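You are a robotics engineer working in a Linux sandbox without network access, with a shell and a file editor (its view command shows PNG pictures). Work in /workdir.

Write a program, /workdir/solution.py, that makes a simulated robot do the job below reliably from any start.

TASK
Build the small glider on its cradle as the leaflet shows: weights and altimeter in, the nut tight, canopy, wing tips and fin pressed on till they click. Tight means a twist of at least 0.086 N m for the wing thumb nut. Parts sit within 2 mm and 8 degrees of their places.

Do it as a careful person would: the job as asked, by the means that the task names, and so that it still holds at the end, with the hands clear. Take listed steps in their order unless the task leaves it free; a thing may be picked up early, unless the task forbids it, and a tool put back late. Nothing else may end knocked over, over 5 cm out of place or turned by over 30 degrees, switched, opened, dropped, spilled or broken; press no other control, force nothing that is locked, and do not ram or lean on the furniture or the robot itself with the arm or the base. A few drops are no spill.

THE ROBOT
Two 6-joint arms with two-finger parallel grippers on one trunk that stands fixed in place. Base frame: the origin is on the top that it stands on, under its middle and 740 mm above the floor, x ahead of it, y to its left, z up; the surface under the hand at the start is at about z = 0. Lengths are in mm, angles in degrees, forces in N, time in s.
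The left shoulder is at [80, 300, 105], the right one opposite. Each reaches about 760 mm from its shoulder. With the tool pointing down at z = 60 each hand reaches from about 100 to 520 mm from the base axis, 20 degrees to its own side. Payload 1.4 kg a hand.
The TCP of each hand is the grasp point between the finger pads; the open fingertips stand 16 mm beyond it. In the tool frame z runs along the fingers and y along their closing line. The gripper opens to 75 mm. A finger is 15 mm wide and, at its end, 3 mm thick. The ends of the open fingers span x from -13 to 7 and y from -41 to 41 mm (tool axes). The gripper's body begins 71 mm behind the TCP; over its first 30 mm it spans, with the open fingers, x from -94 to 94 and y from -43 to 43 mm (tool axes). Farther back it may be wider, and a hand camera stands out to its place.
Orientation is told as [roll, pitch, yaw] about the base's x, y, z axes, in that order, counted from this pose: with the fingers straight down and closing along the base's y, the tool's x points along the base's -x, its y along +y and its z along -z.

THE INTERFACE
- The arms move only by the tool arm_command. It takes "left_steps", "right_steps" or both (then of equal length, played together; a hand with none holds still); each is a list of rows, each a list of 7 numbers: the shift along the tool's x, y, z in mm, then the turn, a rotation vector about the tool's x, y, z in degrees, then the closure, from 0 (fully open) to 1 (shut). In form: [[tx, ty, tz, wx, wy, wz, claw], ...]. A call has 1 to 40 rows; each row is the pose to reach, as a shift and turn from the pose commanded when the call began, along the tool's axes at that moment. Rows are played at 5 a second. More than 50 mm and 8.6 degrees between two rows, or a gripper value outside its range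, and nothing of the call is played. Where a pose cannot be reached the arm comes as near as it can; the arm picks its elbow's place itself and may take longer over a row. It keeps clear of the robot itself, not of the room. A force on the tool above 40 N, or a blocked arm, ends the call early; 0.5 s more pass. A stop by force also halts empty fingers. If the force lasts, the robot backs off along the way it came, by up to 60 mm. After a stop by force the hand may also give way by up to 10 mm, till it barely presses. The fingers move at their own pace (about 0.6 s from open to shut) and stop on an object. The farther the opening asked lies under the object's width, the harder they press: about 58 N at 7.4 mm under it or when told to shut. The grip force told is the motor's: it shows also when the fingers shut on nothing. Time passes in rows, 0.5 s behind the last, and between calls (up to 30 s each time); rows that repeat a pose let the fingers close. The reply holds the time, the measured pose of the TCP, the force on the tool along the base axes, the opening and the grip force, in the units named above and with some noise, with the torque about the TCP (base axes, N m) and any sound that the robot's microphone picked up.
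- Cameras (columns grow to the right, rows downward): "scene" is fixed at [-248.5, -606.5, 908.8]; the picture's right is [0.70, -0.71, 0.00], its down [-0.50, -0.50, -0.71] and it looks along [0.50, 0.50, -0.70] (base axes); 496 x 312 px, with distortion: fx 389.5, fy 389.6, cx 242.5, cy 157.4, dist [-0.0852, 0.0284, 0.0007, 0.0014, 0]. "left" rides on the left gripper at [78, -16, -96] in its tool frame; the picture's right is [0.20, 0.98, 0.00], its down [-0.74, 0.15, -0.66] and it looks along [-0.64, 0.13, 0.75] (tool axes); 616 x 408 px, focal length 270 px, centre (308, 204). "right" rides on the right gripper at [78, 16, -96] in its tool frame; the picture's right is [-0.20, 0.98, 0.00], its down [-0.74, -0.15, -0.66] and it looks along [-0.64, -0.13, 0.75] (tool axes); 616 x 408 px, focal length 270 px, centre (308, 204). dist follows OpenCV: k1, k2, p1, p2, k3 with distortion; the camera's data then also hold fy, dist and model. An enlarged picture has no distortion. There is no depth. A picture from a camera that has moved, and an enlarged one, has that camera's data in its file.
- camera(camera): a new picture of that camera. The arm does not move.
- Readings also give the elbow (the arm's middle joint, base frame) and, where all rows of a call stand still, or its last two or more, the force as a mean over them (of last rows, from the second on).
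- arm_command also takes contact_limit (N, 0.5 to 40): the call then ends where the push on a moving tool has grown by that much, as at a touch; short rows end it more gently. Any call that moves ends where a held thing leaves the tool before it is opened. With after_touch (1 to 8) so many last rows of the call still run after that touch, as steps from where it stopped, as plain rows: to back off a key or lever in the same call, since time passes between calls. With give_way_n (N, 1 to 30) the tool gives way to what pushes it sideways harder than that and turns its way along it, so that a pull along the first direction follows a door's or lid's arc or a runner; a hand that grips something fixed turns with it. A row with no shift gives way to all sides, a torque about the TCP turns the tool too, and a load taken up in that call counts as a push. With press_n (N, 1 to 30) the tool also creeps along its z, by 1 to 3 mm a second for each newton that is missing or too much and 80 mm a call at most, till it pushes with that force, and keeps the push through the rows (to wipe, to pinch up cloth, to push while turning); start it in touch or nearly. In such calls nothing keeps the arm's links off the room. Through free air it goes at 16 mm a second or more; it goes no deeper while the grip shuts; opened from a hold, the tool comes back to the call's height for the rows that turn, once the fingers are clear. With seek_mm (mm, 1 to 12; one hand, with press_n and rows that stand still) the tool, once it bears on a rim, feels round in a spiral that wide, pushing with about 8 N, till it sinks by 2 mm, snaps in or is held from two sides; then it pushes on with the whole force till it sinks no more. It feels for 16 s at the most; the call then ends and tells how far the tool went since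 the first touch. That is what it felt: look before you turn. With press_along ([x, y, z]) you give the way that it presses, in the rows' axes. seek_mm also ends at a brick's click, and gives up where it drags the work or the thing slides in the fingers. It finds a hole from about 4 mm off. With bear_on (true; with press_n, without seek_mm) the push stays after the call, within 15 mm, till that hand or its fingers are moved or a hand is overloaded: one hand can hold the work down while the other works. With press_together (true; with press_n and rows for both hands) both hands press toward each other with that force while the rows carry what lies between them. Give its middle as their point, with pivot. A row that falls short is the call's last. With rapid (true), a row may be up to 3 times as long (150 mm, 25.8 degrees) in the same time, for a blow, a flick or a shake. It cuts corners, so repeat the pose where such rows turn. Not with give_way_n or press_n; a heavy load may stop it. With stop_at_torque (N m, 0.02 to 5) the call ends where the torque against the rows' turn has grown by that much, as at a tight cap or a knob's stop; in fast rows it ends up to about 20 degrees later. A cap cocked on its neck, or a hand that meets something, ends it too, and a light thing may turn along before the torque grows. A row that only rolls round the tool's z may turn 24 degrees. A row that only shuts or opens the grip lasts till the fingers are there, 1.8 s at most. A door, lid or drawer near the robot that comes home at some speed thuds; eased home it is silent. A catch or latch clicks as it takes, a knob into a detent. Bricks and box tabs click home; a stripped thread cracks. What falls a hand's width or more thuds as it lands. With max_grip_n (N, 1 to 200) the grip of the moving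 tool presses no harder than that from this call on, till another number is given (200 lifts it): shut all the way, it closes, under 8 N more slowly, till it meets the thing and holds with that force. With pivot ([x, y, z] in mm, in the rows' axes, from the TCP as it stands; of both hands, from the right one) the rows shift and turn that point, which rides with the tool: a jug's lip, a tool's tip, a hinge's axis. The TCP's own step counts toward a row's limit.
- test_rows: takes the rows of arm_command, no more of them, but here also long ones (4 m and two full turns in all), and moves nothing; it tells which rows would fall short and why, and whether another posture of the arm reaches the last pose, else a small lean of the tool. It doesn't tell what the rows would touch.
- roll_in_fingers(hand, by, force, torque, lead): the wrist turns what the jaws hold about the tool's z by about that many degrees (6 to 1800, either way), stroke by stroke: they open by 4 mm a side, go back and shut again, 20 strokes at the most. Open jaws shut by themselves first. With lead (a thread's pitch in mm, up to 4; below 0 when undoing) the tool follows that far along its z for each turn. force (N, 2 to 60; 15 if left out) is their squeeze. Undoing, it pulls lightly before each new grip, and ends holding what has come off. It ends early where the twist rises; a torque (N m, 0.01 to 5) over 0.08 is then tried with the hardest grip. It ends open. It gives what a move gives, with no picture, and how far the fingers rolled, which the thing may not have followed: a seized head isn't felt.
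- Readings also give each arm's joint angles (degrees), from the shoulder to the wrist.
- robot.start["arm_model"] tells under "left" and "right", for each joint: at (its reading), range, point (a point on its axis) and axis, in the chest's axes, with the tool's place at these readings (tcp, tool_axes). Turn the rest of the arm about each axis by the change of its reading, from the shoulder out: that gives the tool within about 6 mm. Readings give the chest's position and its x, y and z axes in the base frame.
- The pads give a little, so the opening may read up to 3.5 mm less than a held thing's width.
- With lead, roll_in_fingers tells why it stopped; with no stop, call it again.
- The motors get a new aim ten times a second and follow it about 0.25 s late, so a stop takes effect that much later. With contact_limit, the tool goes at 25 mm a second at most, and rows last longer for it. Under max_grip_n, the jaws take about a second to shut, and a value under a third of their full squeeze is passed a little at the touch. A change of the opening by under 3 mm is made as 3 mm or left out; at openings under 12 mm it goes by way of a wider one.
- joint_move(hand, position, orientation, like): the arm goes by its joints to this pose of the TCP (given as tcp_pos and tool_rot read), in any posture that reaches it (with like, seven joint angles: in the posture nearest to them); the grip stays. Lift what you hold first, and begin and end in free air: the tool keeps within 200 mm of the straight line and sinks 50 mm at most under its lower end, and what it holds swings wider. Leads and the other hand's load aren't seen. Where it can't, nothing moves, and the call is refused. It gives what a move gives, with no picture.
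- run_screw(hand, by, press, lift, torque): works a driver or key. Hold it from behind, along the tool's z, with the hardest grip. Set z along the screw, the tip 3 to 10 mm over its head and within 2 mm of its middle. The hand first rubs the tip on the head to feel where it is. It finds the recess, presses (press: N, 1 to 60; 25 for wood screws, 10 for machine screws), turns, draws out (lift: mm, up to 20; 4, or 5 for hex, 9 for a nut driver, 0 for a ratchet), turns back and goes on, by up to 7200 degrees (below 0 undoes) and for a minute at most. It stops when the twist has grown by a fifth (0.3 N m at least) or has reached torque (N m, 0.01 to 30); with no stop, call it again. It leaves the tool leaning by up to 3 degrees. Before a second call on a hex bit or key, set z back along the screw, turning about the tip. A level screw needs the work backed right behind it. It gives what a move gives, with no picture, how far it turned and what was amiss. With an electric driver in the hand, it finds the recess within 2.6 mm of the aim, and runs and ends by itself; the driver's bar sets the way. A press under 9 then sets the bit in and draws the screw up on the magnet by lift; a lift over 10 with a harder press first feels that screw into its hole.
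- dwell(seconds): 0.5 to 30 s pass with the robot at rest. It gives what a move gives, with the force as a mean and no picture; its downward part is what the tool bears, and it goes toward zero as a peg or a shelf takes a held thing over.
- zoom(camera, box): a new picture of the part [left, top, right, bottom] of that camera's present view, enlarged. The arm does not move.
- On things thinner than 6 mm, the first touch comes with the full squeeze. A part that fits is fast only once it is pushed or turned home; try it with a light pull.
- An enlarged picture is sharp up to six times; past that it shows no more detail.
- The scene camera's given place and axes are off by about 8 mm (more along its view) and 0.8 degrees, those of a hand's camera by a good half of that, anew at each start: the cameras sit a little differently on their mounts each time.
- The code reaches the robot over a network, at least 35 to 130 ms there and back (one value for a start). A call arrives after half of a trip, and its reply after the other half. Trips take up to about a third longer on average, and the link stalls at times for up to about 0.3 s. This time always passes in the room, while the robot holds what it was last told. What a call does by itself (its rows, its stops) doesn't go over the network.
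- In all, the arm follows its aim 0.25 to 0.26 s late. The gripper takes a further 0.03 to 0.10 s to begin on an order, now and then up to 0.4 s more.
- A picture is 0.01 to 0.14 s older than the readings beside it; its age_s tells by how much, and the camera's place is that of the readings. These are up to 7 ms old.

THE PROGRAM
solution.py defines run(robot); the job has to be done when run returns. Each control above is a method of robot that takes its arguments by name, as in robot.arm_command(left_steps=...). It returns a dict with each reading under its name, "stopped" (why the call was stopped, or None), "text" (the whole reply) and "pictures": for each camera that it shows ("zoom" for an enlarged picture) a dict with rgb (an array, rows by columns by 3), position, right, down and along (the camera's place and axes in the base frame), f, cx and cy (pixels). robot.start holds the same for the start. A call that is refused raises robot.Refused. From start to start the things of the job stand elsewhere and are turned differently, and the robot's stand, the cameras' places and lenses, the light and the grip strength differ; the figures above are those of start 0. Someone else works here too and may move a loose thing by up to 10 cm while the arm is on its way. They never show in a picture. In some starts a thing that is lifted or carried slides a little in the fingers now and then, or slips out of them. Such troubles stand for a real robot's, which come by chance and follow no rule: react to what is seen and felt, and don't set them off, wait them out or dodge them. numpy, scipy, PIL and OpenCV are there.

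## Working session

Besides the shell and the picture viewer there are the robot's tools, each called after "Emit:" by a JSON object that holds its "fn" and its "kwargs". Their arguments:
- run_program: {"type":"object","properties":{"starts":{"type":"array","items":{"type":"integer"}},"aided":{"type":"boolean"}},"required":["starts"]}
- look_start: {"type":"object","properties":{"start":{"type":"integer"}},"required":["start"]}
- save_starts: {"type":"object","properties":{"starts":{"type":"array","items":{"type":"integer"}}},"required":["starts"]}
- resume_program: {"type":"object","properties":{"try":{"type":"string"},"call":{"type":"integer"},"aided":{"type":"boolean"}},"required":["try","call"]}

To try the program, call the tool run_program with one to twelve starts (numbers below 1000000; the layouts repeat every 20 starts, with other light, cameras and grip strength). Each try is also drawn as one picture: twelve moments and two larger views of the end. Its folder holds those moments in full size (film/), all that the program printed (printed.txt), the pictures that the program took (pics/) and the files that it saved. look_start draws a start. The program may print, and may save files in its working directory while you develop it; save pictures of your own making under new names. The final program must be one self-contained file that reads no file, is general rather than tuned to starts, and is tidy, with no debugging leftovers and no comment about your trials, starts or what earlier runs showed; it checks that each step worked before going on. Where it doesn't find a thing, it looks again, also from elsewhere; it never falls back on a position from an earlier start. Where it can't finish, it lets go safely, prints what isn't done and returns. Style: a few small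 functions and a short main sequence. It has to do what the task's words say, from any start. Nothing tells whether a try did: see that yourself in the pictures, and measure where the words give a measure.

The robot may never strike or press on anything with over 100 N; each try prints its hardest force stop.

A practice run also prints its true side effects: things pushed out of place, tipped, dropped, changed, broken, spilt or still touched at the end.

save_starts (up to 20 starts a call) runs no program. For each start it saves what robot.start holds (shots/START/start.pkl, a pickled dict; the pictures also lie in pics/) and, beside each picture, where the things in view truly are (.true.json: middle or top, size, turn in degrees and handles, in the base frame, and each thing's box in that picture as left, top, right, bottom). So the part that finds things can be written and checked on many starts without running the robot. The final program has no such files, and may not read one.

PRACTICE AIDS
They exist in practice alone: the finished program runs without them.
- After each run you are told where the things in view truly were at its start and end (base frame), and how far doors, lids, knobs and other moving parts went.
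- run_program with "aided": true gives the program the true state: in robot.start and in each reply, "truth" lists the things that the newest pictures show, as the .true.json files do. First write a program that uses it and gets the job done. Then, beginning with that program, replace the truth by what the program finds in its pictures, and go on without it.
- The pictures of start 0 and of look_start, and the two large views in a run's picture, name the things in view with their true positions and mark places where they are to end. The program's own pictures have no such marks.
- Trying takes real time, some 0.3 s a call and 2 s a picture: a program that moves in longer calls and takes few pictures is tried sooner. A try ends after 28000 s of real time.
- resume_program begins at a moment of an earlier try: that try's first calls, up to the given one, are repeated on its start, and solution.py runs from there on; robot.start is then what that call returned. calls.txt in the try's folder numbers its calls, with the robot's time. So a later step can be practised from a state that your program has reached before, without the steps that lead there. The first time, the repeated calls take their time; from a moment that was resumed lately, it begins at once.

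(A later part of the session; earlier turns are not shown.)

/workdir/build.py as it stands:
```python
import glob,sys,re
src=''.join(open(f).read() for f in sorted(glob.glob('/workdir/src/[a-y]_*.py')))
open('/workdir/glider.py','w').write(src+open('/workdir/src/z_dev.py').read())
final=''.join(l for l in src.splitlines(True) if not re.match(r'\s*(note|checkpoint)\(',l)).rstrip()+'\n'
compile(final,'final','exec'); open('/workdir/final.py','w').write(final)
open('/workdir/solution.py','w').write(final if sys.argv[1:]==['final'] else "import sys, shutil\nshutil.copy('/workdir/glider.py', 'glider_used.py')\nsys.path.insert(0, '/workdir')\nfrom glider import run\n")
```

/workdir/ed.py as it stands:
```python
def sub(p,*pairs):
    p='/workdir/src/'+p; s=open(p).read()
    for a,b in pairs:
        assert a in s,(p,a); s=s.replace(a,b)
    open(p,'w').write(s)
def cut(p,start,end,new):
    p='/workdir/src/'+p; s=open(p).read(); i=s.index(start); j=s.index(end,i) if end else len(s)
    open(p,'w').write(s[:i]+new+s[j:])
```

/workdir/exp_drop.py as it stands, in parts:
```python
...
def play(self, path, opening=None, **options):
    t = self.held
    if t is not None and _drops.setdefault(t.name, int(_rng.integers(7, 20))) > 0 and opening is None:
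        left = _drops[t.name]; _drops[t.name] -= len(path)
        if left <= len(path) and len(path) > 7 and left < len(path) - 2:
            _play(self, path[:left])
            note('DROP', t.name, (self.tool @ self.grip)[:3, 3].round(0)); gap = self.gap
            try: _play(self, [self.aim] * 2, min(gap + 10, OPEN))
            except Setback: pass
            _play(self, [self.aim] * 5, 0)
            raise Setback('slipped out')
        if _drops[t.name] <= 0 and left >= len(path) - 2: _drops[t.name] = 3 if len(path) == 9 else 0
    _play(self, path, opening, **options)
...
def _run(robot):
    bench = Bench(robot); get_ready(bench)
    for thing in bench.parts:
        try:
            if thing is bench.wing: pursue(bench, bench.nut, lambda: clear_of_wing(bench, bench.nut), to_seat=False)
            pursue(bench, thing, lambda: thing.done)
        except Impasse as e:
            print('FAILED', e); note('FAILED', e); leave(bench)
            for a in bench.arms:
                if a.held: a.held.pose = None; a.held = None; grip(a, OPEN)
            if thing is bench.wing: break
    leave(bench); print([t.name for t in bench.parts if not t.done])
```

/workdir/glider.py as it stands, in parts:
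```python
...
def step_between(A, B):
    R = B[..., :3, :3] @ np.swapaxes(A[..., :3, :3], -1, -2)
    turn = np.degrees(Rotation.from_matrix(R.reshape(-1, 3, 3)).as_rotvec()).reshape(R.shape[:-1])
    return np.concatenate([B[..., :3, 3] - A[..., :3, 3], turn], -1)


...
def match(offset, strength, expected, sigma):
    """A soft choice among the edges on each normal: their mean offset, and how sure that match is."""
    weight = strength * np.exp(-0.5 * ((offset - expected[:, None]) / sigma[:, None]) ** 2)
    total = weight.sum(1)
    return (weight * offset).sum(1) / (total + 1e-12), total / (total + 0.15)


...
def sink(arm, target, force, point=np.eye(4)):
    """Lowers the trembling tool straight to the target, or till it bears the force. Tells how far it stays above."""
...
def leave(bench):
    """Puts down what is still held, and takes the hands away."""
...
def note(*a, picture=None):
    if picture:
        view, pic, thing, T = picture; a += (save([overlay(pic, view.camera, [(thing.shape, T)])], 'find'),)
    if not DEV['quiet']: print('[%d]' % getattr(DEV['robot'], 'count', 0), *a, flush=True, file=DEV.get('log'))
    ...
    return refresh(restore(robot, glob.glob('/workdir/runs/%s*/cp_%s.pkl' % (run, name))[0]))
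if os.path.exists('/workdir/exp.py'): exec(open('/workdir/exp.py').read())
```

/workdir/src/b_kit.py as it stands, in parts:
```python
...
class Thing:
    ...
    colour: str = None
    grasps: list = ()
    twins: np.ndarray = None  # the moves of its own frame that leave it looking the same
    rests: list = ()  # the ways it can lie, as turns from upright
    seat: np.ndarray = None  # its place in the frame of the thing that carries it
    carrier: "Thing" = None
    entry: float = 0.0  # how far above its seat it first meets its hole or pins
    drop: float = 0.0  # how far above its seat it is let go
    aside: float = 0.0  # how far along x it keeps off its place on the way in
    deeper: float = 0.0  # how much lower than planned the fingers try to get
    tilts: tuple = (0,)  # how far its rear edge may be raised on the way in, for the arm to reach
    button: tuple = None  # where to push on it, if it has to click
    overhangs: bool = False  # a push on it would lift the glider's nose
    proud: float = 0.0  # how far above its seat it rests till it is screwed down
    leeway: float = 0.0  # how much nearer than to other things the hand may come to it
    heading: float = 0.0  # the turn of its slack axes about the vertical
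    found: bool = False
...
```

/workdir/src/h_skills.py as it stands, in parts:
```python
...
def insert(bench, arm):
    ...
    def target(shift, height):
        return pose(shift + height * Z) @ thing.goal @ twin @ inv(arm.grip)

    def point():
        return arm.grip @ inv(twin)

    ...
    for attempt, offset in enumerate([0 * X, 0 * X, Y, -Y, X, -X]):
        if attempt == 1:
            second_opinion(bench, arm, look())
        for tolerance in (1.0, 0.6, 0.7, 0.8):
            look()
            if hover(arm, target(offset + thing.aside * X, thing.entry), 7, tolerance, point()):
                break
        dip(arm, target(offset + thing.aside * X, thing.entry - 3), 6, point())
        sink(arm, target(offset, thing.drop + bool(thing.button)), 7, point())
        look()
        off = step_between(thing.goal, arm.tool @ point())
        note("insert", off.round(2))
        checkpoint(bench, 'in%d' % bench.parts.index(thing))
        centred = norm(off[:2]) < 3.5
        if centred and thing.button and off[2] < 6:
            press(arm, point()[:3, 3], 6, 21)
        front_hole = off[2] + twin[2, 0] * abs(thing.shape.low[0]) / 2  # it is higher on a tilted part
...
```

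```bash
cd /workdir && mv exp.py old/exp_canopy.py && cat > e.py <<'E'
from ed import *
sub('h_skills.py',("sink(arm, target(offset, thing.drop + bool(thing.button)), 7, point())","sink(arm, target(offset - thing.aside * X, thing.drop + bool(thing.button)), 7, point())"))
sub('b_kit.py',("# how far along x it keeps off its place on the way in","# how far along x it keeps off a wall at first; then it leans as far toward it, as a guide"))
E
python e.py && python build.py && grep -l "left the tool" runs/*/log.txt runs/*/printed.txt | tr '\n' ' '; for f in $(grep -l "left the tool" runs/*/log.txt); do echo "== $f"; grep -n -B3 -A14 "REPLY.*left the tool" $f | grep -E "left the tool|\] (find|plan|grip|travel|seat|insert)" | cut -c1-170 | sed 's/  */ /g'; done | head -50
```

```text
runs/027_start0/log.txt runs/042_start65/log.txt runs/047_start35/log.txt runs/050_start108/log.txt runs/027_start0/printed.txt runs/042_start65/printed.txt runs/047_start35/printed.txt runs/050_start108/printed.txt runs/051_start123/printed.txt == runs/027_start0/log.txt
84:[477] REPLY arm_command {'stopped': 'stopped in row 4 (right hand): the held thing left the tool; the commanded pose is now the measured one', 'stopped in row 4 (right
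== runs/042_start65/log.txt
301-[363] seat [(np.float64(0.4), 0)]
302-[363] travel right 5 0.0
303:[364] REPLY arm_command {'stopped': 'stopped in row 5 (right hand): the held thing left the tool; the commanded pose is now the measured one', 'stopped in row 5 (righ
304-[364] SETBACK wing stopped in row 5 (right hand): the held thing left the tool; the commanded pose is now the measured one
305-[367] travel right 1 0.0
306-[369] travel right 1 0.0
308-[373] travel right 1 0.0
310-[377] find wing [[0.49, 0.49, 0.94], [0.51, 0.51, 0.94], [0.06, 0.06, 0.93], [-0.01, -0.01, 0.9]] [ 87.3 -233.3 9.1 0.5 -0.7 -0.2] #81
311-[377] travel right 1 0.0
313-[380] travel right 1 0.0
315-[383] travel right 1 0.0
317-[387] find wing [[0.48, 0.45, 0.91], [0.47, 0.45, 0.92], [0.33, 0.33, 0.98], [0.33, 0.33, 0.99]] [ 81.7 -200.7 9.1 -0. 0.3 179.5] #85
== runs/047_start35/log.txt
45-[58] grip [-0.4 0.01 -2.08 0.02 0.08 -0.09] True -2.1
46:[59] REPLY arm_command {'stopped': 'stopped in row 9 (right hand): the held thing left the tool; the commanded pose is now the measured one', 'stopped in row 9 (right 
47-[59] SETBACK front weight stopped in row 9 (right hand): the held thing left the tool; the commanded pose is now the measured one
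48-[62] travel right 1 0.0
49-[64] travel left 1 0.0
51-[69] find front weight [[1.03, 0.96, 1.0], [0.61, 0.61, 1.0], [0.11, 0.11, 1.0]] flipped 0.61 [-194.3 218.7 9. 0. -0. 0.2] #23
52-[69] travel left 1 0.0
54-[73] find front weight [[1.48, 0.97, 1.0], [0.92, 0.65, 1.0], [0.0, 0.0, 1.0]] flipped 0.00 [-194.3 218.4 9. 0. -0. -1.6] #25
55-[73] plan front weight 0.3 0.0 0.0 0.3 0.3 0
56-[73] travel left 1 0.0
57-[74] travel right 1 0.0
== runs/050_start108/log.txt
265-[302] grip [ 0.25 0. 0.29 0.08 -0.05 -0.15] True 0.3
267-[303] travel right 48 0.0
268:[305] REPLY arm_command {'stopped': 'stopped in row 20 (right hand): the held thing left the tool; the commanded pose is now the measured one', 'stopped in row 20 (ri
269-[305] SETBACK nut stopped in row 20 (right hand): the held thing left the tool; the commanded pose is now the measured one
270-[308] travel right 1 0.0
271-[311] travel left 1 0.0
273-[316] find nut [[0.98, 0.97, 1.0]] flipped 0.00 [-159.6 99. 9. -0. -0. 0.2] #69
274-[316] travel left 1 0.0
276-[320] find nut [[1.45, 0.97, 1.0]] flipped 0.00 [-159.2 99. 9. 0. 0. -0.1] #71
277-[320] plan nut 6.3 0.6 0.0 0.6 0.1 1
278-[320] travel left 1 0.0
588-[731] seat [(np.float64(0.0), 0)]
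589-[731] travel right 1 0.0
590:[732] REPLY arm_command {'stopped': 'stopped in row 8 (right hand): the held thing left the tool; the commanded pose is now the measured one', 'stopped in row 8 (righ
591-[732] SETBACK red wing tip stopped in row 8 (right hand): the held thing left the tool; the commanded pose is now the measured one
592-[735] travel right 1 0.0
593-[737] travel right 1 0.0
595-[742] find red wing tip [[1.06, 0.99, 0.99], [1.06, 0.99, 0.99], [0.65, 0.64, 1.0]] flipped 0.65 [ -37.3 -236.8 13.2 22.2 0.1 0. ] #128
596-[742] travel right 1 0.0
598-[746] find red wing tip [[1.55, 0.99, 0.96], [1.55, 0.99, 0.96], [0.65, 0.29, 1.0]] flipped 0.65 [ -37.4 -236.8 13.2 22.2 0.3 0.3] #130
599-[746] plan red wing tip 0.9 0.3 0.2 0.4 0.4 0
600-[746] travel right 7 0.7
```

```bash
cd /workdir && sed -e 's/_rng.integers(7, 20)/_rng.integers(7, 24)/' exp_drop.py > exp.py && python - <<'E'
s=open('/workdir/exp.py').read()
s=s.replace("except Impasse as e:\n            print('FAILED', e); note('FAILED', e); leave(bench)","except Impasse as e:\n            print('FAILED', e, file=sys.__stdout__); note('FAILED', e, None if thing.pose is None else step_between(np.eye(4), thing.pose).round(0)); leave(bench)")
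s="import sys, builtins\n_quiet = ('slipped out', 'no way to grasp', 'no room')\ndef print(*a, **k):\n    if 'file' in k and k['file'] is sys.__stdout__: return builtins.print(*a)\n    if 'file' in k or not any(w in str(a) for w in _quiet): builtins.print(*a, **k)\n"+s
s=s.replace("leave(bench); print([t.name for t in bench.parts if not t.done])","leave(bench); print('not done', [t.name for t in bench.parts if not t.done])")
open('/workdir/exp.py','w').write(s)
E
python build.py && python -c "import glider"
```

```text
(no output)
```

Emit:
{"fn": "run_program", "kwargs": {"starts": [100,101,102,103,105,106,108,110,113,114,117,119], "aided": true}}

```text
start 100: the program ran to its end; ended at 4030 s after 2418 calls; force stops 0; side effects: none; picture: runs/053_start100/film.png
truly, at the start (base frame, mm): brass nose weight middle [352.0, 239.0, 22.0], turned 31.0 degrees; altimeter middle [297.0, 216.0, 22.0], turned 158.0 degrees; yellow wing middle [443.0, -315.0, 29.0], turned -90.0 degrees; black wing washer middle [228.0, -160.0, 22.0], turned -90.0 degrees; tailplane middle [423.0, 170.0, 25.0], turned -90.0 degrees; teal canopy middle [225.0, 24.0, 20.0], turned 65.0 degrees; wing thumb nut middle [347.0, -355.0, 16.0], turned 64.0 degrees; green wing tip middle [298.0, 322.0, 38.0], turned -90.0 degrees; red wing tip middle [298.0, -437.0, 38.0], turned -90.0 degrees; orange fin middle [231.0, -320.0, 53.0], turned -90.0 degrees; small glider leaflet middle [589.0, 265.0, 142.0], turned -90.0 degrees; white fuselage middle [363.0, -50.0, 65.0], turned -90.0 degrees; glider rigging board middle [423.0, -20.0, 37.0], turned -90.0 degrees; orange t-shirt middle [522.0, -640.0, 35.0], its own corners (two of the hem, then the upper outer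 ends) [[441.0, -635.0, 2.0], [517.0, -617.0, 1.0], [538.0, -738.0, 1.0], [461.0, -567.0, 3.0]], the middle of its top edge [614.0, -693.0, 2.0], 17% lying open; red terry cloth middle [277.0, -647.0, 20.0], its own corners [[267.0, -621.0, 3.0], [381.0, -622.0, 3.0], [390.0, -650.0, 3.0], [195.0, -580.0, 3.0]], 26% lying open
truly, at the end (base frame, mm): brass nose weight middle [227.0, -51.0, 53.0], turned -61.0 degrees; brass nose weight middle [245.0, -51.0, 53.0], turned -9.0 degrees; altimeter middle [270.0, -51.0, 53.0], turned 90.0 degrees; yellow wing middle [324.0, -51.0, 80.0], turned -90.0 degrees; black wing washer middle [330.0, -51.0, 84.0], turned 168.0 degrees; tailplane middle [519.0, -51.0, 63.0], turned -90.0 degrees; teal canopy middle [246.0, 190.0, 19.0], turned 94.0 degrees; wing thumb nut middle [330.0, -51.0, 93.0], turned -149.0 degrees; green wing tip middle [324.0, 159.0, 97.0], turned -90.0 degrees; red wing tip middle [323.0, -261.0, 97.0], turned -90.0 degrees; orange fin middle [522.0, -50.0, 98.0], turned -90.0 degrees; white fuselage middle [364.0, -50.0, 65.0], turned -90.0 degrees; red terry cloth middle [277.0, -647.0, 20.0], its own corners [[267.0, -621.0, 3.0], [381.0, -622.0, 3.0], [390.0, -650.0, 3.0], [195.0, -580.0, 3.0]], 26% lying open; small glider leaflet middle [589.0, 265.0, 142.0], turned -90.0 degrees; glider rigging board middle [424.0, -20.0, 37.0], turned -90.0 degrees; orange t-shirt middle [522.0, -640.0, 35.0], its own corners (two of the hem, then the upper outer ends) [[441.0, -635.0, 2.0], [517.0, -617.0, 1.0], [538.0, -738.0, 1.0], [461.0, -567.0, 3.0]], the middle of its top edge [614.0, -693.0, 2.0], 17% lying open
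altimeter: it is not where it was
altimeter: it is gripped at the wrong height
canopy: it does not go in
canopy: it does not go in
canopy: it does not go in
canopy: it does not go in
canopy: it did not stay where it was put down
canopy: it does not go in
canopy: it does not get down
FAILED giving up on the canopy
left hand: it does not get down
not done ['canopy']
real 6835 s, cpu 276 s

start 101: the program ran to its end; ended at 4555 s after 2739 calls; force stops 0; side effects: none; picture: runs/053_start101/film.png
truly, at the start (base frame, mm): altimeter middle [359.0, 30.0, 22.0], turned -78.0 degrees; yellow wing middle [493.0, -365.0, 29.0], turned -90.0 degrees; black wing washer middle [278.0, -210.0, 22.0], turned -90.0 degrees; tailplane middle [473.0, 120.0, 25.0], turned -90.0 degrees; teal canopy middle [359.0, 130.0, 20.0], turned 0.0 degrees; wing thumb nut middle [424.0, -289.0, 16.0], turned 114.0 degrees; green wing tip middle [348.0, 272.0, 38.0], turned -90.0 degrees; red wing tip middle [348.0, -487.0, 38.0], turned -90.0 degrees; white fuselage middle [413.0, -100.0, 65.0], turned -90.0 degrees; small glider leaflet middle [639.0, 215.0, 142.0], turned -90.0 degrees; glider rigging board middle [473.0, -70.0, 37.0], turned -90.0 degrees; red terry cloth middle [327.0, -697.0, 20.0], its own corners [[317.0, -671.0, 3.0], [431.0, -672.0, 3.0], [440.0, -700.0, 3.0], [245.0, -630.0, 3.0]], 26% lying open; orange t-shirt middle [572.0, -690.0, 35.0], its own corners (two of the hem, then the upper outer ends) [[491.0, -685.0, 2.0], [567.0, -667.0, 1.0], [588.0, -788.0, 1.0], [511.0, -617.0, 3.0]], the middle of its top edge [664.0, -743.0, 2.0], 17% lying open
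truly, at the end (base frame, mm): brass nose weight middle [277.0, -101.0, 53.0], turned 81.0 degrees; brass nose weight middle [295.0, -100.0, 53.0], turned -153.0 degrees; altimeter middle [320.0, -101.0, 53.0], turned -90.0 degrees; yellow wing middle [374.0, -100.0, 80.0], turned -90.0 degrees; black wing washer middle [380.0, -100.0, 84.0], turned -122.0 degrees; tailplane middle [569.0, -100.0, 63.0], turned -91.0 degrees; teal canopy middle [270.0, 113.0, 19.0], turned 158.0 degrees; wing thumb nut middle [380.0, -100.0, 93.0], turned -103.0 degrees; green wing tip middle [373.0, 109.0, 97.0], turned -90.0 degrees; red wing tip middle [375.0, -310.0, 97.0], turned -90.0 degrees; orange fin middle [572.0, -100.0, 98.0], turned -90.0 degrees; white fuselage middle [414.0, -100.0, 65.0], turned -90.0 degrees; glider rigging board middle [474.0, -70.0, 37.0], turned -90.0 degrees; red terry cloth middle [327.0, -697.0, 20.0], its own corners [[317.0, -671.0, 3.0], [431.0, -672.0, 3.0], [440.0, -700.0, 3.0], [245.0, -630.0, 3.0]], 26% lying open; small glider leaflet middle [639.0, 215.0, 142.0], turned -90.0 degrees
canopy: it does not go in
canopy: it does not go in
canopy: it does not go in
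canopy: it does not go in
canopy: it did not stay where it was put down
canopy: it does not go in
canopy: it does not go in
FAILED giving up on the canopy
not done ['canopy']
real 7501 s, cpu 259 s

start 102: the program ran to its end; ended at 4571 s after 2572 calls; force stops 0; side effects: none; picture: runs/053_start102/film.png
truly, at the start (base frame, mm): brass nose weight middle [189.0, 35.0, 6.0], turned 90.0 degrees; altimeter middle [412.0, 45.0, 22.0], turned 135.0 degrees; yellow wing middle [493.0, -365.0, 29.0], turned -90.0 degrees; black wing washer middle [278.0, -210.0, 22.0], turned -90.0 degrees; tailplane middle [473.0, 120.0, 25.0], turned -90.0 degrees; teal canopy middle [379.0, 121.0, 20.0], turned -50.0 degrees; wing thumb nut middle [561.0, -372.0, 16.0], turned -152.0 degrees; green wing tip middle [348.0, 272.0, 38.0], turned -90.0 degrees; red wing tip middle [348.0, -487.0, 38.0], turned -90.0 degrees; orange fin middle [281.0, -370.0, 53.0], turned -90.0 degrees; white fuselage middle [413.0, -100.0, 65.0], turned -90.0 degrees; small glider leaflet middle [639.0, 215.0, 142.0], turned -90.0 degrees; glider rigging board middle [473.0, -70.0, 37.0], turned -90.0 degrees; red terry cloth middle [327.0, -697.0, 20.0], its own corners [[317.0, -671.0, 3.0], [431.0, -672.0, 3.0], [440.0, -700.0, 3.0], [245.0, -630.0, 3.0]], 26% lying open; orange t-shirt middle [572.0, -690.0, 35.0], its own corners (two of the hem, then the upper outer ends) [[491.0, -685.0, 2.0], [567.0, -667.0, 1.0], [588.0, -788.0, 1.0], [511.0, -617.0, 3.0]], the middle of its top edge [664.0, -743.0, 2.0], 17% lying open
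truly, at the end (base frame, mm): brass nose weight middle [278.0, -100.0, 53.0], turned 27.0 degrees; brass nose weight middle [296.0, -100.0, 53.0], turned -28.0 degrees; altimeter middle [273.0, 7.0, 15.0], turned -28.0 degrees; yellow wing middle [374.0, -100.0, 80.0], turned -90.0 degrees; black wing washer middle [381.0, -100.0, 84.0], turned -79.0 degrees; tailplane middle [569.0, -100.0, 63.0], turned -90.0 degrees; teal canopy middle [291.0, 148.0, 19.0], turned 91.0 degrees; wing thumb nut middle [381.0, -100.0, 93.0], turned 62.0 degrees; green wing tip middle [374.0, 110.0, 97.0], turned -90.0 degrees; red wing tip middle [374.0, -310.0, 97.0], turned -91.0 degrees; orange fin middle [572.0, -100.0, 98.0], turned -90.0 degrees; white fuselage middle [415.0, -100.0, 65.0], turned -90.0 degrees; red terry cloth middle [327.0, -697.0, 20.0], its own corners [[317.0, -671.0, 3.0], [431.0, -672.0, 3.0], [440.0, -700.0, 3.0], [245.0, -630.0, 3.0]], 26% lying open; glider rigging board middle [474.0, -70.0, 37.0], turned -90.0 degrees; small glider leaflet middle [640.0, 215.0, 142.0], turned -90.0 degrees
altimeter: the fingers met something
altimeter: the fingers met something
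altimeter: the fingers met something
altimeter: the fingers met something
altimeter: the fingers met something
altimeter: the fingers met something
altimeter: the fingers met something
FAILED giving up on the altimeter
canopy: it does not go in
canopy: the fingers met something
canopy: it is not where it was
canopy: the fingers met something
canopy: it does not go in
canopy: it did not stay where it was put down
canopy: it does not go in
FAILED giving up on the canopy
wing: stopped in row 9 (right hand): the held thing left the tool; the commanded pose is now the measured one
fin: it does not go in
fin: stopped in row 4 (right hand): the arm was blocked (hand on something outside); the commanded pose is now the measured one
fin: stopped in row 4 (right hand): the arm was blocked (hand on something outside); the commanded pose is now the measured one
fin: it does not click
not done ['altimeter', 'canopy']
real 8521 s, cpu 328 s

start 103: the program ran to its end; ended at 4124 s after 2482 calls; force stops 0; side effects: none; picture: runs/053_start103/film.png
truly, at the start (base frame, mm): altimeter middle [284.0, 134.0, 22.0], turned -151.0 degrees; yellow wing middle [493.0, -365.0, 29.0], turned -90.0 degrees; black wing washer middle [278.0, -210.0, 22.0], turned -90.0 degrees; tailplane middle [473.0, 120.0, 25.0], turned -90.0 degrees; teal canopy middle [372.0, 123.0, 20.0], turned -166.0 degrees; wing thumb nut middle [424.0, -64.0, 16.0], turned -101.0 degrees; green wing tip middle [348.0, 272.0, 38.0], turned -90.0 degrees; red wing tip middle [348.0, -487.0, 38.0], turned -90.0 degrees; orange fin middle [281.0, -370.0, 53.0], turned -90.0 degrees; white fuselage middle [413.0, -100.0, 65.0], turned -90.0 degrees; small glider leaflet middle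 [639.0, 215.0, 142.0], turned -90.0 degrees; glider rigging board middle [473.0, -70.0, 37.0], turned -90.0 degrees; red terry cloth middle [327.0, -697.0, 20.0], its own corners [[317.0, -671.0, 3.0], [431.0, -672.0, 3.0], [440.0, -700.0, 3.0], [245.0, -630.0, 3.0]], 26% lying open; orange t-shirt middle [572.0, -690.0, 35.0], its own corners (two of the hem, then the upper outer ends) [[491.0, -685.0, 2.0], [567.0, -667.0, 1.0], [588.0, -788.0, 1.0], [511.0, -617.0, 3.0]], the middle of its top edge [664.0, -743.0, 2.0], 17% lying open
truly, at the end (base frame, mm): brass nose weight middle [295.0, -100.0, 53.0], turned 116.0 degrees; brass nose weight middle [276.0, -100.0, 53.0], turned -99.0 degrees; altimeter middle [320.0, -101.0, 53.0], turned 90.0 degrees; yellow wing middle [373.0, -101.0, 80.0], turned -90.0 degrees; black wing washer middle [331.0, -167.0, 12.0], turned -71.0 degrees; tailplane middle [518.0, 76.0, 20.0], turned -91.0 degrees; teal canopy middle [352.0, 158.0, 19.0], turned 175.0 degrees; wing thumb nut middle [379.0, -100.0, 93.0], turned 45.0 degrees; green wing tip middle [375.0, 109.0, 97.0], turned -90.0 degrees; red wing tip middle [366.0, -440.0, 29.0], turned -91.0 degrees; orange fin middle [571.0, -100.0, 98.0], turned -90.0 degrees; white fuselage middle [413.0, -100.0, 65.0], turned -90.0 degrees; red terry cloth middle [327.0, -697.0, 20.0], its own corners [[317.0, -671.0, 3.0], [431.0, -672.0, 3.0], [440.0, -700.0, 3.0], [245.0, -630.0, 3.0]], 26% lying open; glider rigging board middle [473.0, -70.0, 37.0], turned -90.0 degrees; small glider leaflet middle [639.0, 215.0, 142.0], turned -90.0 degrees
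canopy: it does not go in
canopy: it does not go in
canopy: it does not go in
canopy: it does not go in
canopy: it does not go in
canopy: it does not get down
canopy: it does not get down
FAILED giving up on the canopy
FAILED the washer is not to be found
red wing tip: it is not where it was
red wing tip: it is not where it was
red wing tip: it is not where it was
red wing tip: it is not where it was
red wing tip: it is not where it was
red wing tip: it is not where it was
red wing tip: it is not where it was
FAILED giving up on the red wing tip
FAILED giving up on the tailplane
not done ['canopy', 'washer', 'red wing tip', 'tailplane']
real 6533 s, cpu 291 s

start 105: the program ran to its end; ended at 2759 s after 1509 calls; force stops 0; side effects: none; picture: runs/053_start105/film.png
truly, at the start (base frame, mm): altimeter middle [396.0, 64.0, 22.0], turned 160.0 degrees; yellow wing middle [493.0, -265.0, 29.0], turned -90.0 degrees; black wing washer middle [278.0, -110.0, 22.0], turned -90.0 degrees; tailplane middle [473.0, 220.0, 25.0], turned -90.0 degrees; teal canopy middle [273.0, 189.0, 20.0], turned 98.0 degrees; wing thumb nut middle [543.0, 43.0, 16.0], turned 171.0 degrees; green wing tip middle [348.0, 372.0, 38.0], turned -90.0 degrees; red wing tip middle [348.0, -387.0, 38.0], turned -90.0 degrees; orange fin middle [281.0, -270.0, 53.0], turned -90.0 degrees; small glider leaflet middle [639.0, 315.0, 142.0], turned -90.0 degrees; glider rigging board middle [473.0, 30.0, 37.0], turned -90.0 degrees; white fuselage middle [413.0, 0.0, 65.0], turned -90.0 degrees; red terry cloth middle [327.0, -597.0, 20.0], its own corners [[317.0, -571.0, 3.0], [431.0, -572.0, 3.0], [440.0, -600.0, 3.0], [245.0, -530.0, 3.0]], 26% lying open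; orange t-shirt middle [572.0, -590.0, 35.0], its own corners (two of the hem, then the upper outer ends) [[491.0, -585.0, 2.0], [567.0, -567.0, 1.0], [588.0, -688.0, 1.0], [511.0, -517.0, 3.0]], the middle of its top edge [664.0, -643.0, 2.0], 17% lying open
truly, at the end (base frame, mm): yellow wing middle [375.0, 4.0, 80.0], turned -89.0 degrees; black wing washer middle [381.0, 5.0, 84.0], turned 13.0 degrees; tailplane middle [570.0, 4.0, 63.0], turned -90.0 degrees; teal canopy middle [302.0, 4.0, 63.0], turned -90.0 degrees; wing thumb nut middle [504.0, 4.0, 16.0], turned -178.0 degrees; green wing tip middle [373.0, 214.0, 97.0], turned -89.0 degrees; red wing tip middle [377.0, -206.0, 97.0], turned -90.0 degrees; orange fin middle [573.0, 4.0, 98.0], turned -90.0 degrees; red terry cloth middle [327.0, -597.0, 20.0], its own corners [[317.0, -571.0, 3.0], [431.0, -572.0, 3.0], [440.0, -600.0, 3.0], [245.0, -530.0, 3.0]], 26% lying open; small glider leaflet middle [640.0, 319.0, 142.0], turned -90.0 degrees; white fuselage middle [415.0, 4.0, 65.0], turned -90.0 degrees; orange t-shirt middle [572.0, -590.0, 35.0], its own corners (two of the hem, then the upper outer ends) [[491.0, -585.0, 2.0], [567.0, -567.0, 1.0], [588.0, -688.0, 1.0], [511.0, -517.0, 3.0]], the middle of its top edge [664.0, -643.0, 2.0], 17% lying open; glider rigging board middle [475.0, 34.0, 37.0], turned -90.0 degrees; grey sock middle [261.0, -770.0, 29.0], its own corners (two of the hem, then the upper outer ends) [[235.0, -806.0, 5.0], [290.0, -754.0, 9.0], [248.0, -735.0, 10.0], [293.0, -729.0, 10.0]], the middle of its top edge [259.0, -809.0, 35.0], 21% lying open
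FAILED giving up on the altimeter
wing: it is not where it was
nut: the hand meets something
nut: the hand meets something
nut: the hand meets something
nut: the hand meets something
nut: the hand meets something
nut: the hand meets something
nut: the hand meets something
FAILED giving up on the nut
green wing tip: it is not where it was
tailplane: the fingers met something
tailplane: the fingers met something
fin: stopped in row 4 (left hand): the arm was blocked; the commanded pose is now the measured one
not done ['altimeter', 'nut']
real 4992 s, cpu 361 s

start 106: the program ran to its end; ended at 10572 s after 6125 calls; force stops 0; side effects: none; picture: runs/053_start106/film.png
truly, at the start (base frame, mm): brass nose weight middle [143.0, 218.0, 6.0], turned -90.0 degrees; altimeter middle [317.0, 83.0, 22.0], turned 116.0 degrees; yellow wing middle [443.0, -315.0, 29.0], turned -90.0 degrees; black wing washer middle [228.0, -160.0, 22.0], turned -90.0 degrees; tailplane middle [423.0, 170.0, 25.0], turned -90.0 degrees; teal canopy middle [278.0, 188.0, 20.0], turned 78.0 degrees; wing thumb nut middle [380.0, -332.0, 16.0], turned 148.0 degrees; green wing tip middle [298.0, 322.0, 38.0], turned -90.0 degrees; red wing tip middle [298.0, -437.0, 38.0], turned -90.0 degrees; orange fin middle [231.0, -320.0, 53.0], turned -90.0 degrees; small glider leaflet middle [589.0, 265.0, 142.0], turned -90.0 degrees; white fuselage middle [363.0, -50.0, 65.0], turned -90.0 degrees; glider rigging board middle [423.0, -20.0, 37.0], turned -90.0 degrees; orange t-shirt middle [522.0, -640.0, 35.0], its own corners (two of the hem, then the upper outer ends) [[441.0, -635.0, 2.0], [517.0, -617.0, 1.0], [538.0, -738.0, 1.0], [461.0, -567.0, 3.0]],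 the middle of its top edge [614.0, -693.0, 2.0], 17% lying open; red terry cloth middle [277.0, -647.0, 20.0], its own corners [[267.0, -621.0, 3.0], [381.0, -622.0, 3.0], [390.0, -650.0, 3.0], [195.0, -580.0, 3.0]], 26% lying open
truly, at the end (base frame, mm): altimeter middle [269.0, -51.0, 61.0], turned 90.0 degrees; yellow wing middle [423.0, -22.0, 59.0], turned -87.0 degrees; tailplane middle [421.0, 171.0, 25.0], turned -92.0 degrees; teal canopy middle [279.0, 187.0, 20.0], turned 80.0 degrees; wing thumb nut middle [533.0, 40.0, 16.0], turned -61.0 degrees; green wing tip middle [360.0, 190.0, 13.0], turned -98.0 degrees; red wing tip middle [426.0, -285.0, 15.0], turned -83.0 degrees; orange fin middle [583.0, -50.0, 43.0], turned -90.0 degrees; white fuselage middle [364.0, -50.0, 65.0], turned -90.0 degrees; red terry cloth middle [277.0, -647.0, 20.0], its own corners [[267.0, -621.0, 3.0], [381.0, -622.0, 3.0], [390.0, -650.0, 3.0], [195.0, -580.0, 3.0]], 26% lying open; small glider leaflet middle [590.0, 264.0, 142.0], turned -90.0 degrees; glider rigging board middle [424.0, -21.0, 37.0], turned -90.0 degrees; orange t-shirt middle [522.0, -640.0, 35.0], its own corners (two of the hem, then the upper outer ends) [[441.0, -635.0, 2.0], [517.0, -617.0, 1.0], [538.0, -738.0, 1.0], [461.0, -567.0, 3.0]], the middle of its top edge [614.0, -693.0, 2.0], 17% lying open
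FAILED the altimeter is not to be found
canopy: it does not go in
canopy: it does not go in
canopy: it does not go in
canopy: it does not go in
canopy: it does not go in
canopy: it does not go in
canopy: it does not go in
FAILED giving up on the canopy
wing: it is not where it was
wing: the arm fell short
wing: the arm fell short
wing: the arm fell short
wing: the arm fell short
wing: the arm fell short
washer: the arm fell short
washer: it is not where it was
FAILED the nut is not to be found
green wing tip: it is not where it was
green wing tip: the fingers did not close on it
green wing tip: it is not where it was
green wing tip: it is not where it was
green wing tip: it is not where it was
green wing tip: it is not where it was
green wing tip: it is not where it was
FAILED giving up on the green wing tip
FAILED giving up on the red wing tip
FAILED giving up on the tailplane
fin: the hand does not get there
fin: the hand does not get there
fin: the hand does not get there
fin: the hand does not get there
fin: the hand does not get there
fin: the hand does not get there
fin: the hand does not get there
FAILED giving up on the fin
not done ['altimeter', 'canopy', 'nut', 'green wing tip', 'red wing tip', 'tailplane', 'fin']
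real 14353 s, cpu 821 s

start 108: the program ran to its end; ended at 2682 s after 1623 calls; force stops 0; side effects: none; picture: runs/053_start108/film.png
truly, at the start (base frame, mm): altimeter middle [385.0, 96.0, 22.0], turned 96.0 degrees; yellow wing middle [493.0, -265.0, 29.0], turned -90.0 degrees; black wing washer middle [278.0, -110.0, 22.0], turned -90.0 degrees; tailplane middle [473.0, 220.0, 25.0], turned -90.0 degrees; teal canopy middle [333.0, 218.0, 20.0], turned 175.0 degrees; wing thumb nut middle [407.0, -153.0, 16.0], turned -60.0 degrees; green wing tip middle [348.0, 372.0, 38.0], turned -90.0 degrees; red wing tip middle [348.0, -387.0, 38.0], turned -90.0 degrees; orange fin middle [281.0, -270.0, 53.0], turned -90.0 degrees; small glider leaflet middle [639.0, 315.0, 142.0], turned -90.0 degrees; glider rigging board middle [473.0, 30.0, 37.0], turned -90.0 degrees; white fuselage middle [413.0, 0.0, 65.0], turned -90.0 degrees; red terry cloth middle [327.0, -597.0, 20.0], its own corners [[317.0, -571.0, 3.0], [431.0, -572.0, 3.0], [440.0, -600.0, 3.0], [245.0, -530.0, 3.0]], 26% lying open; orange t-shirt middle [572.0, -590.0, 35.0], its own corners (two of the hem, then the upper outer ends) [[491.0, -585.0, 2.0], [567.0, -567.0, 1.0], [588.0, -688.0, 1.0], [511.0, -517.0, 3.0]], the middle of its top edge [664.0, -643.0, 2.0], 17% lying open
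truly, at the end (base frame, mm): yellow wing middle [372.0, 0.0, 80.0], turned -90.0 degrees; black wing washer middle [378.0, 0.0, 84.0], turned 17.0 degrees; tailplane middle [567.0, 0.0, 63.0], turned -92.0 degrees; teal canopy middle [300.0, 0.0, 63.0], turned -90.0 degrees; wing thumb nut middle [379.0, 0.0, 93.0], turned 31.0 degrees; green wing tip middle [373.0, 210.0, 97.0], turned -90.0 degrees; red wing tip middle [372.0, -210.0, 97.0], turned -89.0 degrees; orange fin middle [271.0, -198.0, 13.0], turned 109.0 degrees; red terry cloth middle [327.0, -597.0, 20.0], its own corners [[317.0, -571.0, 3.0], [431.0, -572.0, 3.0], [440.0, -600.0, 3.0], [245.0, -530.0, 3.0]], 26% lying open; small glider leaflet middle [639.0, 315.0, 142.0], turned -90.0 degrees; white fuselage middle [413.0, 0.0, 65.0], turned -90.0 degrees; glider rigging board middle [473.0, 30.0, 37.0], turned -90.0 degrees; orange t-shirt middle [572.0, -590.0, 35.0], its own corners (two of the hem, then the upper outer ends) [[491.0, -585.0, 2.0], [567.0, -567.0, 1.0], [588.0, -688.0, 1.0], [511.0, -517.0, 3.0]], the middle of its top edge [664.0, -643.0, 2.0], 17% lying open
canopy: the hand meets something
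fin: it cannot be placed as it is held
fin: stopped in row 4 (right hand): the arm was blocked (hand on something outside); the commanded pose is now the measured one
fin: stopped in row 4 (right hand): the arm was blocked (hand on something outside); the commanded pose is now the measured one
fin: stopped in row 4 (right hand): the arm was blocked (hand on something outside); the commanded pose is now the measured one
fin: stopped in row 4 (right hand): the arm was blocked (hand on something outside); the commanded pose is now the measured one
fin: stopped in row 4 (right hand): the arm was blocked (hand on something outside); the commanded pose is now the measured one
fin: stopped in row 4 (right hand): the arm was blocked (hand on something outside); the commanded pose is now the measured one
FAILED giving up on the fin
not done ['fin']
real 5283 s, cpu 211 s

start 110: the simulator could not run this start; take another

start 113: the program ran to its end; ended at 6546 s after 3813 calls; force stops 0; side effects: none; picture: runs/053_start113/film.png
truly, at the start (base frame, mm): brass nose weight middle [146.0, 132.0, 13.0], turned -149.0 degrees; brass nose weight middle [147.0, 177.0, 13.0], turned -118.0 degrees; altimeter middle [265.0, 18.0, 22.0], turned 61.0 degrees; yellow wing middle [443.0, -365.0, 29.0], turned -90.0 degrees; black wing washer middle [228.0, -210.0, 22.0], turned -90.0 degrees; tailplane middle [423.0, 120.0, 25.0], turned -90.0 degrees; teal canopy middle [220.0, 176.0, 20.0], turned -15.0 degrees; wing thumb nut middle [320.0, -182.0, 16.0], turned 7.0 degrees; green wing tip middle [298.0, 272.0, 38.0], turned -90.0 degrees; red wing tip middle [298.0, -487.0, 38.0], turned -90.0 degrees; orange fin middle [231.0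, -370.0, 53.0], turned -90.0 degrees; small glider leaflet middle [589.0, 215.0, 142.0], turned -90.0 degrees; white fuselage middle [363.0, -100.0, 65.0], turned -90.0 degrees; glider rigging board middle [423.0, -70.0, 37.0], turned -90.0 degrees; orange t-shirt middle [522.0, -690.0, 35.0], its own corners (two of the hem, then the upper outer ends) [[441.0, -685.0, 2.0], [517.0, -667.0, 1.0], [538.0, -788.0, 1.0], [461.0, -617.0, 3.0]], the middle of its top edge [614.0, -743.0, 2.0], 17% lying open; red terry cloth middle [277.0, -697.0, 20.0], its own corners [[267.0, -671.0, 3.0], [381.0, -672.0, 3.0], [390.0, -700.0, 3.0], [195.0, -630.0, 3.0]], 26% lying open
truly, at the end (base frame, mm): yellow wing middle [324.0, -100.0, 80.0], turned -91.0 degrees; tailplane middle [519.0, -100.0, 63.0], turned -91.0 degrees; teal canopy middle [251.0, -100.0, 63.0], turned -90.0 degrees; wing thumb nut middle [330.0, -100.0, 93.0], turned -124.0 degrees; green wing tip middle [328.0, 109.0, 97.0], turned -91.0 degrees; red wing tip middle [319.0, -310.0, 97.0], turned -92.0 degrees; orange fin middle [298.0, -372.0, 33.0], turned -90.0 degrees; white fuselage middle [364.0, -100.0, 65.0], turned -90.0 degrees; small glider leaflet middle [589.0, 215.0, 142.0], turned -90.0 degrees; glider rigging board middle [423.0, -70.0, 37.0], turned -90.0 degrees; red terry cloth middle [277.0, -697.0, 20.0], its own corners [[267.0, -671.0, 3.0], [381.0, -672.0, 3.0], [390.0, -700.0, 3.0], [195.0, -630.0, 3.0]], 26% lying open
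wing: it is not where it was
nut: it does not get tight
nut: it does not get tight
nut: it does not get tight
nut: it does not get tight
nut: it does not get tight
nut: it does not get tight
nut: it does not get tight
nut: it does not get tight
FAILED giving up on the nut
FAILED the fin is not to be found
not done ['nut', 'fin']
real 12520 s, cpu 305 s

start 114: the program ran to its end; ended at 2372 s after 1301 calls; force stops 0; side effects: none; picture: runs/053_start114/film.png
truly, at the start (base frame, mm): brass nose weight middle [138.0, 64.0, 6.0], turned -90.0 degrees; brass nose weight middle [204.0, -63.0, 22.0], turned 105.0 degrees; altimeter middle [335.0, 27.0, 22.0], turned 82.0 degrees; yellow wing middle [443.0, -365.0, 29.0], turned -90.0 degrees; black wing washer middle [228.0, -210.0, 22.0], turned -90.0 degrees; tailplane middle [423.0, 120.0, 25.0], turned -90.0 degrees; teal canopy middle [217.0, 113.0, 20.0], turned -107.0 degrees; wing thumb nut middle [527.0, -368.0, 16.0], turned 126.0 degrees; green wing tip middle [298.0, 272.0, 38.0], turned -90.0 degrees; red wing tip middle [298.0, -487.0, 38.0], turned -90.0 degrees; orange fin middle [231.0, -370.0, 53.0], turned -90.0 degrees; small glider leaflet middle [589.0, 215.0, 142.0], turned -90.0 degrees; white fuselage middle [363.0, -100.0, 65.0], turned -90.0 degrees; glider rigging board middle [423.0, -70.0, 37.0], turned -90.0 degrees; orange t-shirt middle [522.0, -690.0, 35.0], its own corners (two of the hem, then the upper outer ends) [[441.0, -685.0, 2.0], [517.0, -667.0, 1.0], [538.0, -788.0, 1.0], [461.0, -617.0, 3.0]], the middle of its top edge [614.0, -743.0, 2.0], 17% lying open; red terry cloth middle [277.0, -697.0, 20.0], its own corners [[267.0, -671.0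, 3.0], [381.0, -672.0, 3.0], [390.0, -700.0, 3.0], [195.0, -630.0, 3.0]], 26% lying open
truly, at the end (base frame, mm): yellow wing middle [323.0, -101.0, 80.0], turned -91.0 degrees; black wing washer middle [329.0, -101.0, 84.0], turned -45.0 degrees; tailplane middle [519.0, -100.0, 63.0], turned -90.0 degrees; teal canopy middle [251.0, -100.0, 63.0], turned -90.0 degrees; wing thumb nut middle [330.0, -100.0, 93.0], turned -95.0 degrees; green wing tip middle [325.0, 109.0, 97.0], turned -91.0 degrees; red wing tip middle [321.0, -310.0, 97.0], turned -90.0 degrees; orange fin middle [336.0, -334.0, 33.0], turned -103.0 degrees; white fuselage middle [364.0, -100.0, 65.0], turned -90.0 degrees; small glider leaflet middle [593.0, 217.0, 142.0], turned -89.0 degrees; glider rigging board middle [423.0, -70.0, 37.0], turned -90.0 degrees; red terry cloth middle [277.0, -697.0, 20.0], its own corners [[267.0, -671.0, 3.0], [381.0, -672.0, 3.0], [390.0, -700.0, 3.0], [195.0, -630.0, 3.0]], 26% lying open
FAILED the fin is not to be found
not done ['fin']
real 4069 s, cpu 210 s

start 117: the program ran to its end; ended at 2522 s after 1492 calls; force stops 0; side effects: none; picture: runs/053_start117/film.png
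truly, at the start (base frame, mm): altimeter middle [390.0, 96.0, 22.0], turned 92.0 degrees; yellow wing middle [493.0, -265.0, 29.0], turned -90.0 degrees; black wing washer middle [278.0, -110.0, 22.0], turned -90.0 degrees; tailplane middle [473.0, 220.0, 25.0], turned -90.0 degrees; teal canopy middle [328.0, 180.0, 20.0], turned -9.0 degrees; wing thumb nut middle [381.0, -77.0, 16.0], turned 149.0 degrees; green wing tip middle [348.0, 372.0, 38.0], turned -90.0 degrees; red wing tip middle [348.0, -387.0, 38.0], turned -90.0 degrees; orange fin middle [281.0, -270.0, 53.0], turned -90.0 degrees; small glider leaflet middle [639.0, 315.0, 142.0], turned -90.0 degrees; glider rigging board middle [473.0, 30.0, 37.0], turned -90.0 degrees; white fuselage middle [413.0, 0.0, 65.0], turned -90.0 degrees; red terry cloth middle [327.0, -597.0, 20.0], its own corners [[317.0, -571.0, 3.0], [431.0, -572.0, 3.0], [440.0, -600.0, 3.0], [245.0, -530.0, 3.0]], 26% lying open; orange t-shirt middle [572.0, -590.0, 35.0], its own corners (two of the hem, then the upper outer ends) [[491.0, -585.0, 2.0], [567.0, -567.0, 1.0], [588.0, -688.0, 1.0], [511.0, -517.0, 3.0]], the middle of its top edge [664.0, -643.0, 2.0], 17% lying open
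truly, at the end (base frame, mm): yellow wing middle [374.0, 1.0, 80.0], turned -90.0 degrees; tailplane middle [386.0, 138.0, 87.0], turned -127.0 degrees; teal canopy middle [301.0, 0.0, 63.0], turned -89.0 degrees; wing thumb nut middle [380.0, 0.0, 93.0], turned 99.0 degrees; green wing tip middle [373.0, 210.0, 97.0], turned -90.0 degrees; red wing tip middle [374.0, -209.0, 97.0], turned -90.0 degrees; orange fin middle [571.0, 0.0, 98.0], turned -89.0 degrees; red terry cloth middle [327.0, -597.0, 20.0], its own corners [[317.0, -571.0, 3.0], [431.0, -572.0, 3.0], [440.0, -600.0, 3.0], [245.0, -530.0, 3.0]], 26% lying open; small glider leaflet middle [639.0, 315.0, 142.0], turned -90.0 degrees; white fuselage middle [414.0, 0.0, 65.0], turned -90.0 degrees; orange t-shirt middle [572.0, -590.0, 35.0], its own corners (two of the hem, then the upper outer ends) [[491.0, -585.0, 2.0], [567.0, -567.0, 1.0], [588.0, -688.0, 1.0], [511.0, -517.0, 3.0]], the middle of its top edge [664.0, -643.0, 2.0], 17% lying open; glider rigging board middle [473.0, 30.0, 37.0], turned -90.0 degrees; grey sock middle [261.0, -770.0, 29.0], its own corners (two of the hem, then the upper outer ends) [[235.0, -806.0, 5.0], [290.0, -754.0, 9.0], [248.0, -735.0, 10.0], [293.0, -729.0, 10.0]], the middle of its top edge [259.0, -809.0, 35.0], 21% lying open
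tailplane: it is not where it was
FAILED the tailplane is not to be found
not done ['tailplane']
real 4328 s, cpu 216 s

start 119: the simulator could not run this start; take another
```

```bash
cd /workdir && mv exp.py old/exp_drop2.py; python - <<'E'
import glob,re
for d in sorted(glob.glob('runs/053*')):
    try: L=open(d+'/log.txt').read().split('\n')
    except: continue
    cur=None; out=[]; pic=None
    for l in L:
        m=re.match(r'\[\d+\] plan (\D+) ',l)
        if m: cur=m[1].strip()
        m=re.search(r'look #(\d+)',l)
        if m: pic=m[1]
        if cur=='canopy' and re.match(r'\[\d+\] insert ',l) and len(out)<6:
            out.append('#%s['%pic+' '.join('%.1f'%float(v) for v in l.split('insert')[1].strip(' []').split()[:3])+']')
    f=[re.sub(r' +',' ',l)[:60]+' '+l.split()[-1] for l in L if re.search(r'\] find canopy',l)][2:4]
    print(d[5:],' '.join(out)); print('    ',f)
E
```

```text
053_start100 #96[0.5 -1.0 12.6] #101[0.6 -1.3 13.2] #104[0.5 0.1 12.6] #109[-0.6 -2.1 12.9] #112[0.4 -1.2 13.5] #117[0.3 -1.5 13.4]
     ['[432] find canopy [[0.93, 0.87, 1.0], [0.9, 0.88, 1.0], [0.2 #87', '[437] find canopy [[1.21, 0.8, 1.0], [1.09, 0.66, 1.0], [0.8 #89']
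053_start101 #84[-1.6 1.1 14.0] #92[-1.6 0.8 13.6] #96[-1.6 0.6 13.6] #100[-1.6 -0.8 13.9] #104[-1.0 -0.8 20.5] #108[-1.5 1.0 13.8]
     ['[390] find canopy [[0.87, 0.8, 1.0], [0.85, 0.84, 1.0], [0.4 #75', '[394] find canopy [[1.38, 0.88, 1.0], [1.2, 0.76, 1.0], [0.4 #77']
053_start102 #104[3.5 2.4 21.3] #111[-1.8 0.9 13.7] #115[-1.9 0.7 13.9] #118[2.9 1.0 21.5] #123[4.8 2.0 21.0] #127[-1.7 1.4 13.9]
     ['[534] find canopy [[0.8, 0.78, 0.94], [0.78, 0.72, 1.0], [0. #95', '[538] find canopy [[1.3, 0.89, 1.0], [1.29, 0.88, 1.0], [1.0 #97']
053_start103 #75[0.1 -1.3 15.3] #80[-0.6 -0.2 15.6] #85[-0.6 1.2 15.4] #90[-1.0 -1.7 15.3] #94[0.4 0.3 15.8] #98[-1.1 -2.4 15.4]
     ['[323] find canopy [[0.88, 0.82, 1.0], [0.88, 0.81, 1.0], [0. #67', '[327] find canopy [[1.23, 0.75, 1.0], [1.21, 0.73, 1.0], [1. #69']
053_start105 #85[0.8 -0.4 1.7]
     ['[354] find canopy [[0.95, 0.88, 1.0], [0.73, 0.72, 1.0], [0. #76', '[359] find canopy [[1.21, 0.76, 1.0], [0.98, 0.63, 1.0], [0. #78']
053_start106 #140[-0.4 -2.6 9.5] #144[-0.7 -1.2 10.3] #148[-0.7 -1.1 10.7] #151[-0.8 -3.7 10.3] #154[-1.0 -1.4 10.6] #158[-1.1 -2.4 11.1]
     ['[502] find canopy [[1.01, 0.94, 1.0], [1.01, 0.94, 1.0], [0. #130', '[508] find canopy [[1.34, 0.81, 1.0], [1.34, 0.81, 1.0], [1. #132']
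053_start108 #78[1.2 -0.4 1.2]
     ['[291] find canopy [[1.0, 0.93, 1.0], [0.92, 0.91, 1.0], [0.3 #67', '[295] find canopy [[1.47, 0.96, 1.0], [1.47, 0.97, 1.0], [1. #69']
053_start110 
     []
053_start113 #78[0.1 0.1 3.5]
     ['[323] find canopy [[0.98, 0.91, 1.0], [0.82, 0.81, 1.0], [0. #68', '[327] find canopy [[1.44, 0.96, 1.0], [1.11, 0.72, 1.0], [0. #70']
053_start114 #68[0.7 0.0 1.5]
     ['[255] find canopy [[1.04, 0.97, 1.0], [1.04, 0.97, 1.0], [0. #59', '[260] find canopy [[1.46, 0.96, 1.0], [1.46, 0.96, 1.0], [1. #61']
053_start117 #64[1.0 0.6 1.1]
     ['[243] find canopy [[1.02, 0.95, 1.0], [1.02, 0.95, 1.0], [0. #54', '[247] find canopy [[1.41, 0.88, 1.0], [1.41, 0.88, 1.0], [1. #56']
053_start119 
     []
```

```bash
cd /workdir && python - <<'E'
import cv2,numpy as np
t=[]
for s,n in ((100,96),(101,84),(102,111),(103,75),(106,140),(105,85)):
    im=cv2.imread('runs/053_start%d/dbg/%03d.jpg'%(s,n))[:,-616:]; im=cv2.resize(im,(493,326)); cv2.putText(im,str(s),(5,25),0,0.9,(255,255,255),2); t.append(im)
cv2.imwrite('pics/a.png',np.vstack([np.hstack(t[:3]),np.hstack(t[3:])]))
E
```

```text
(no output)
```

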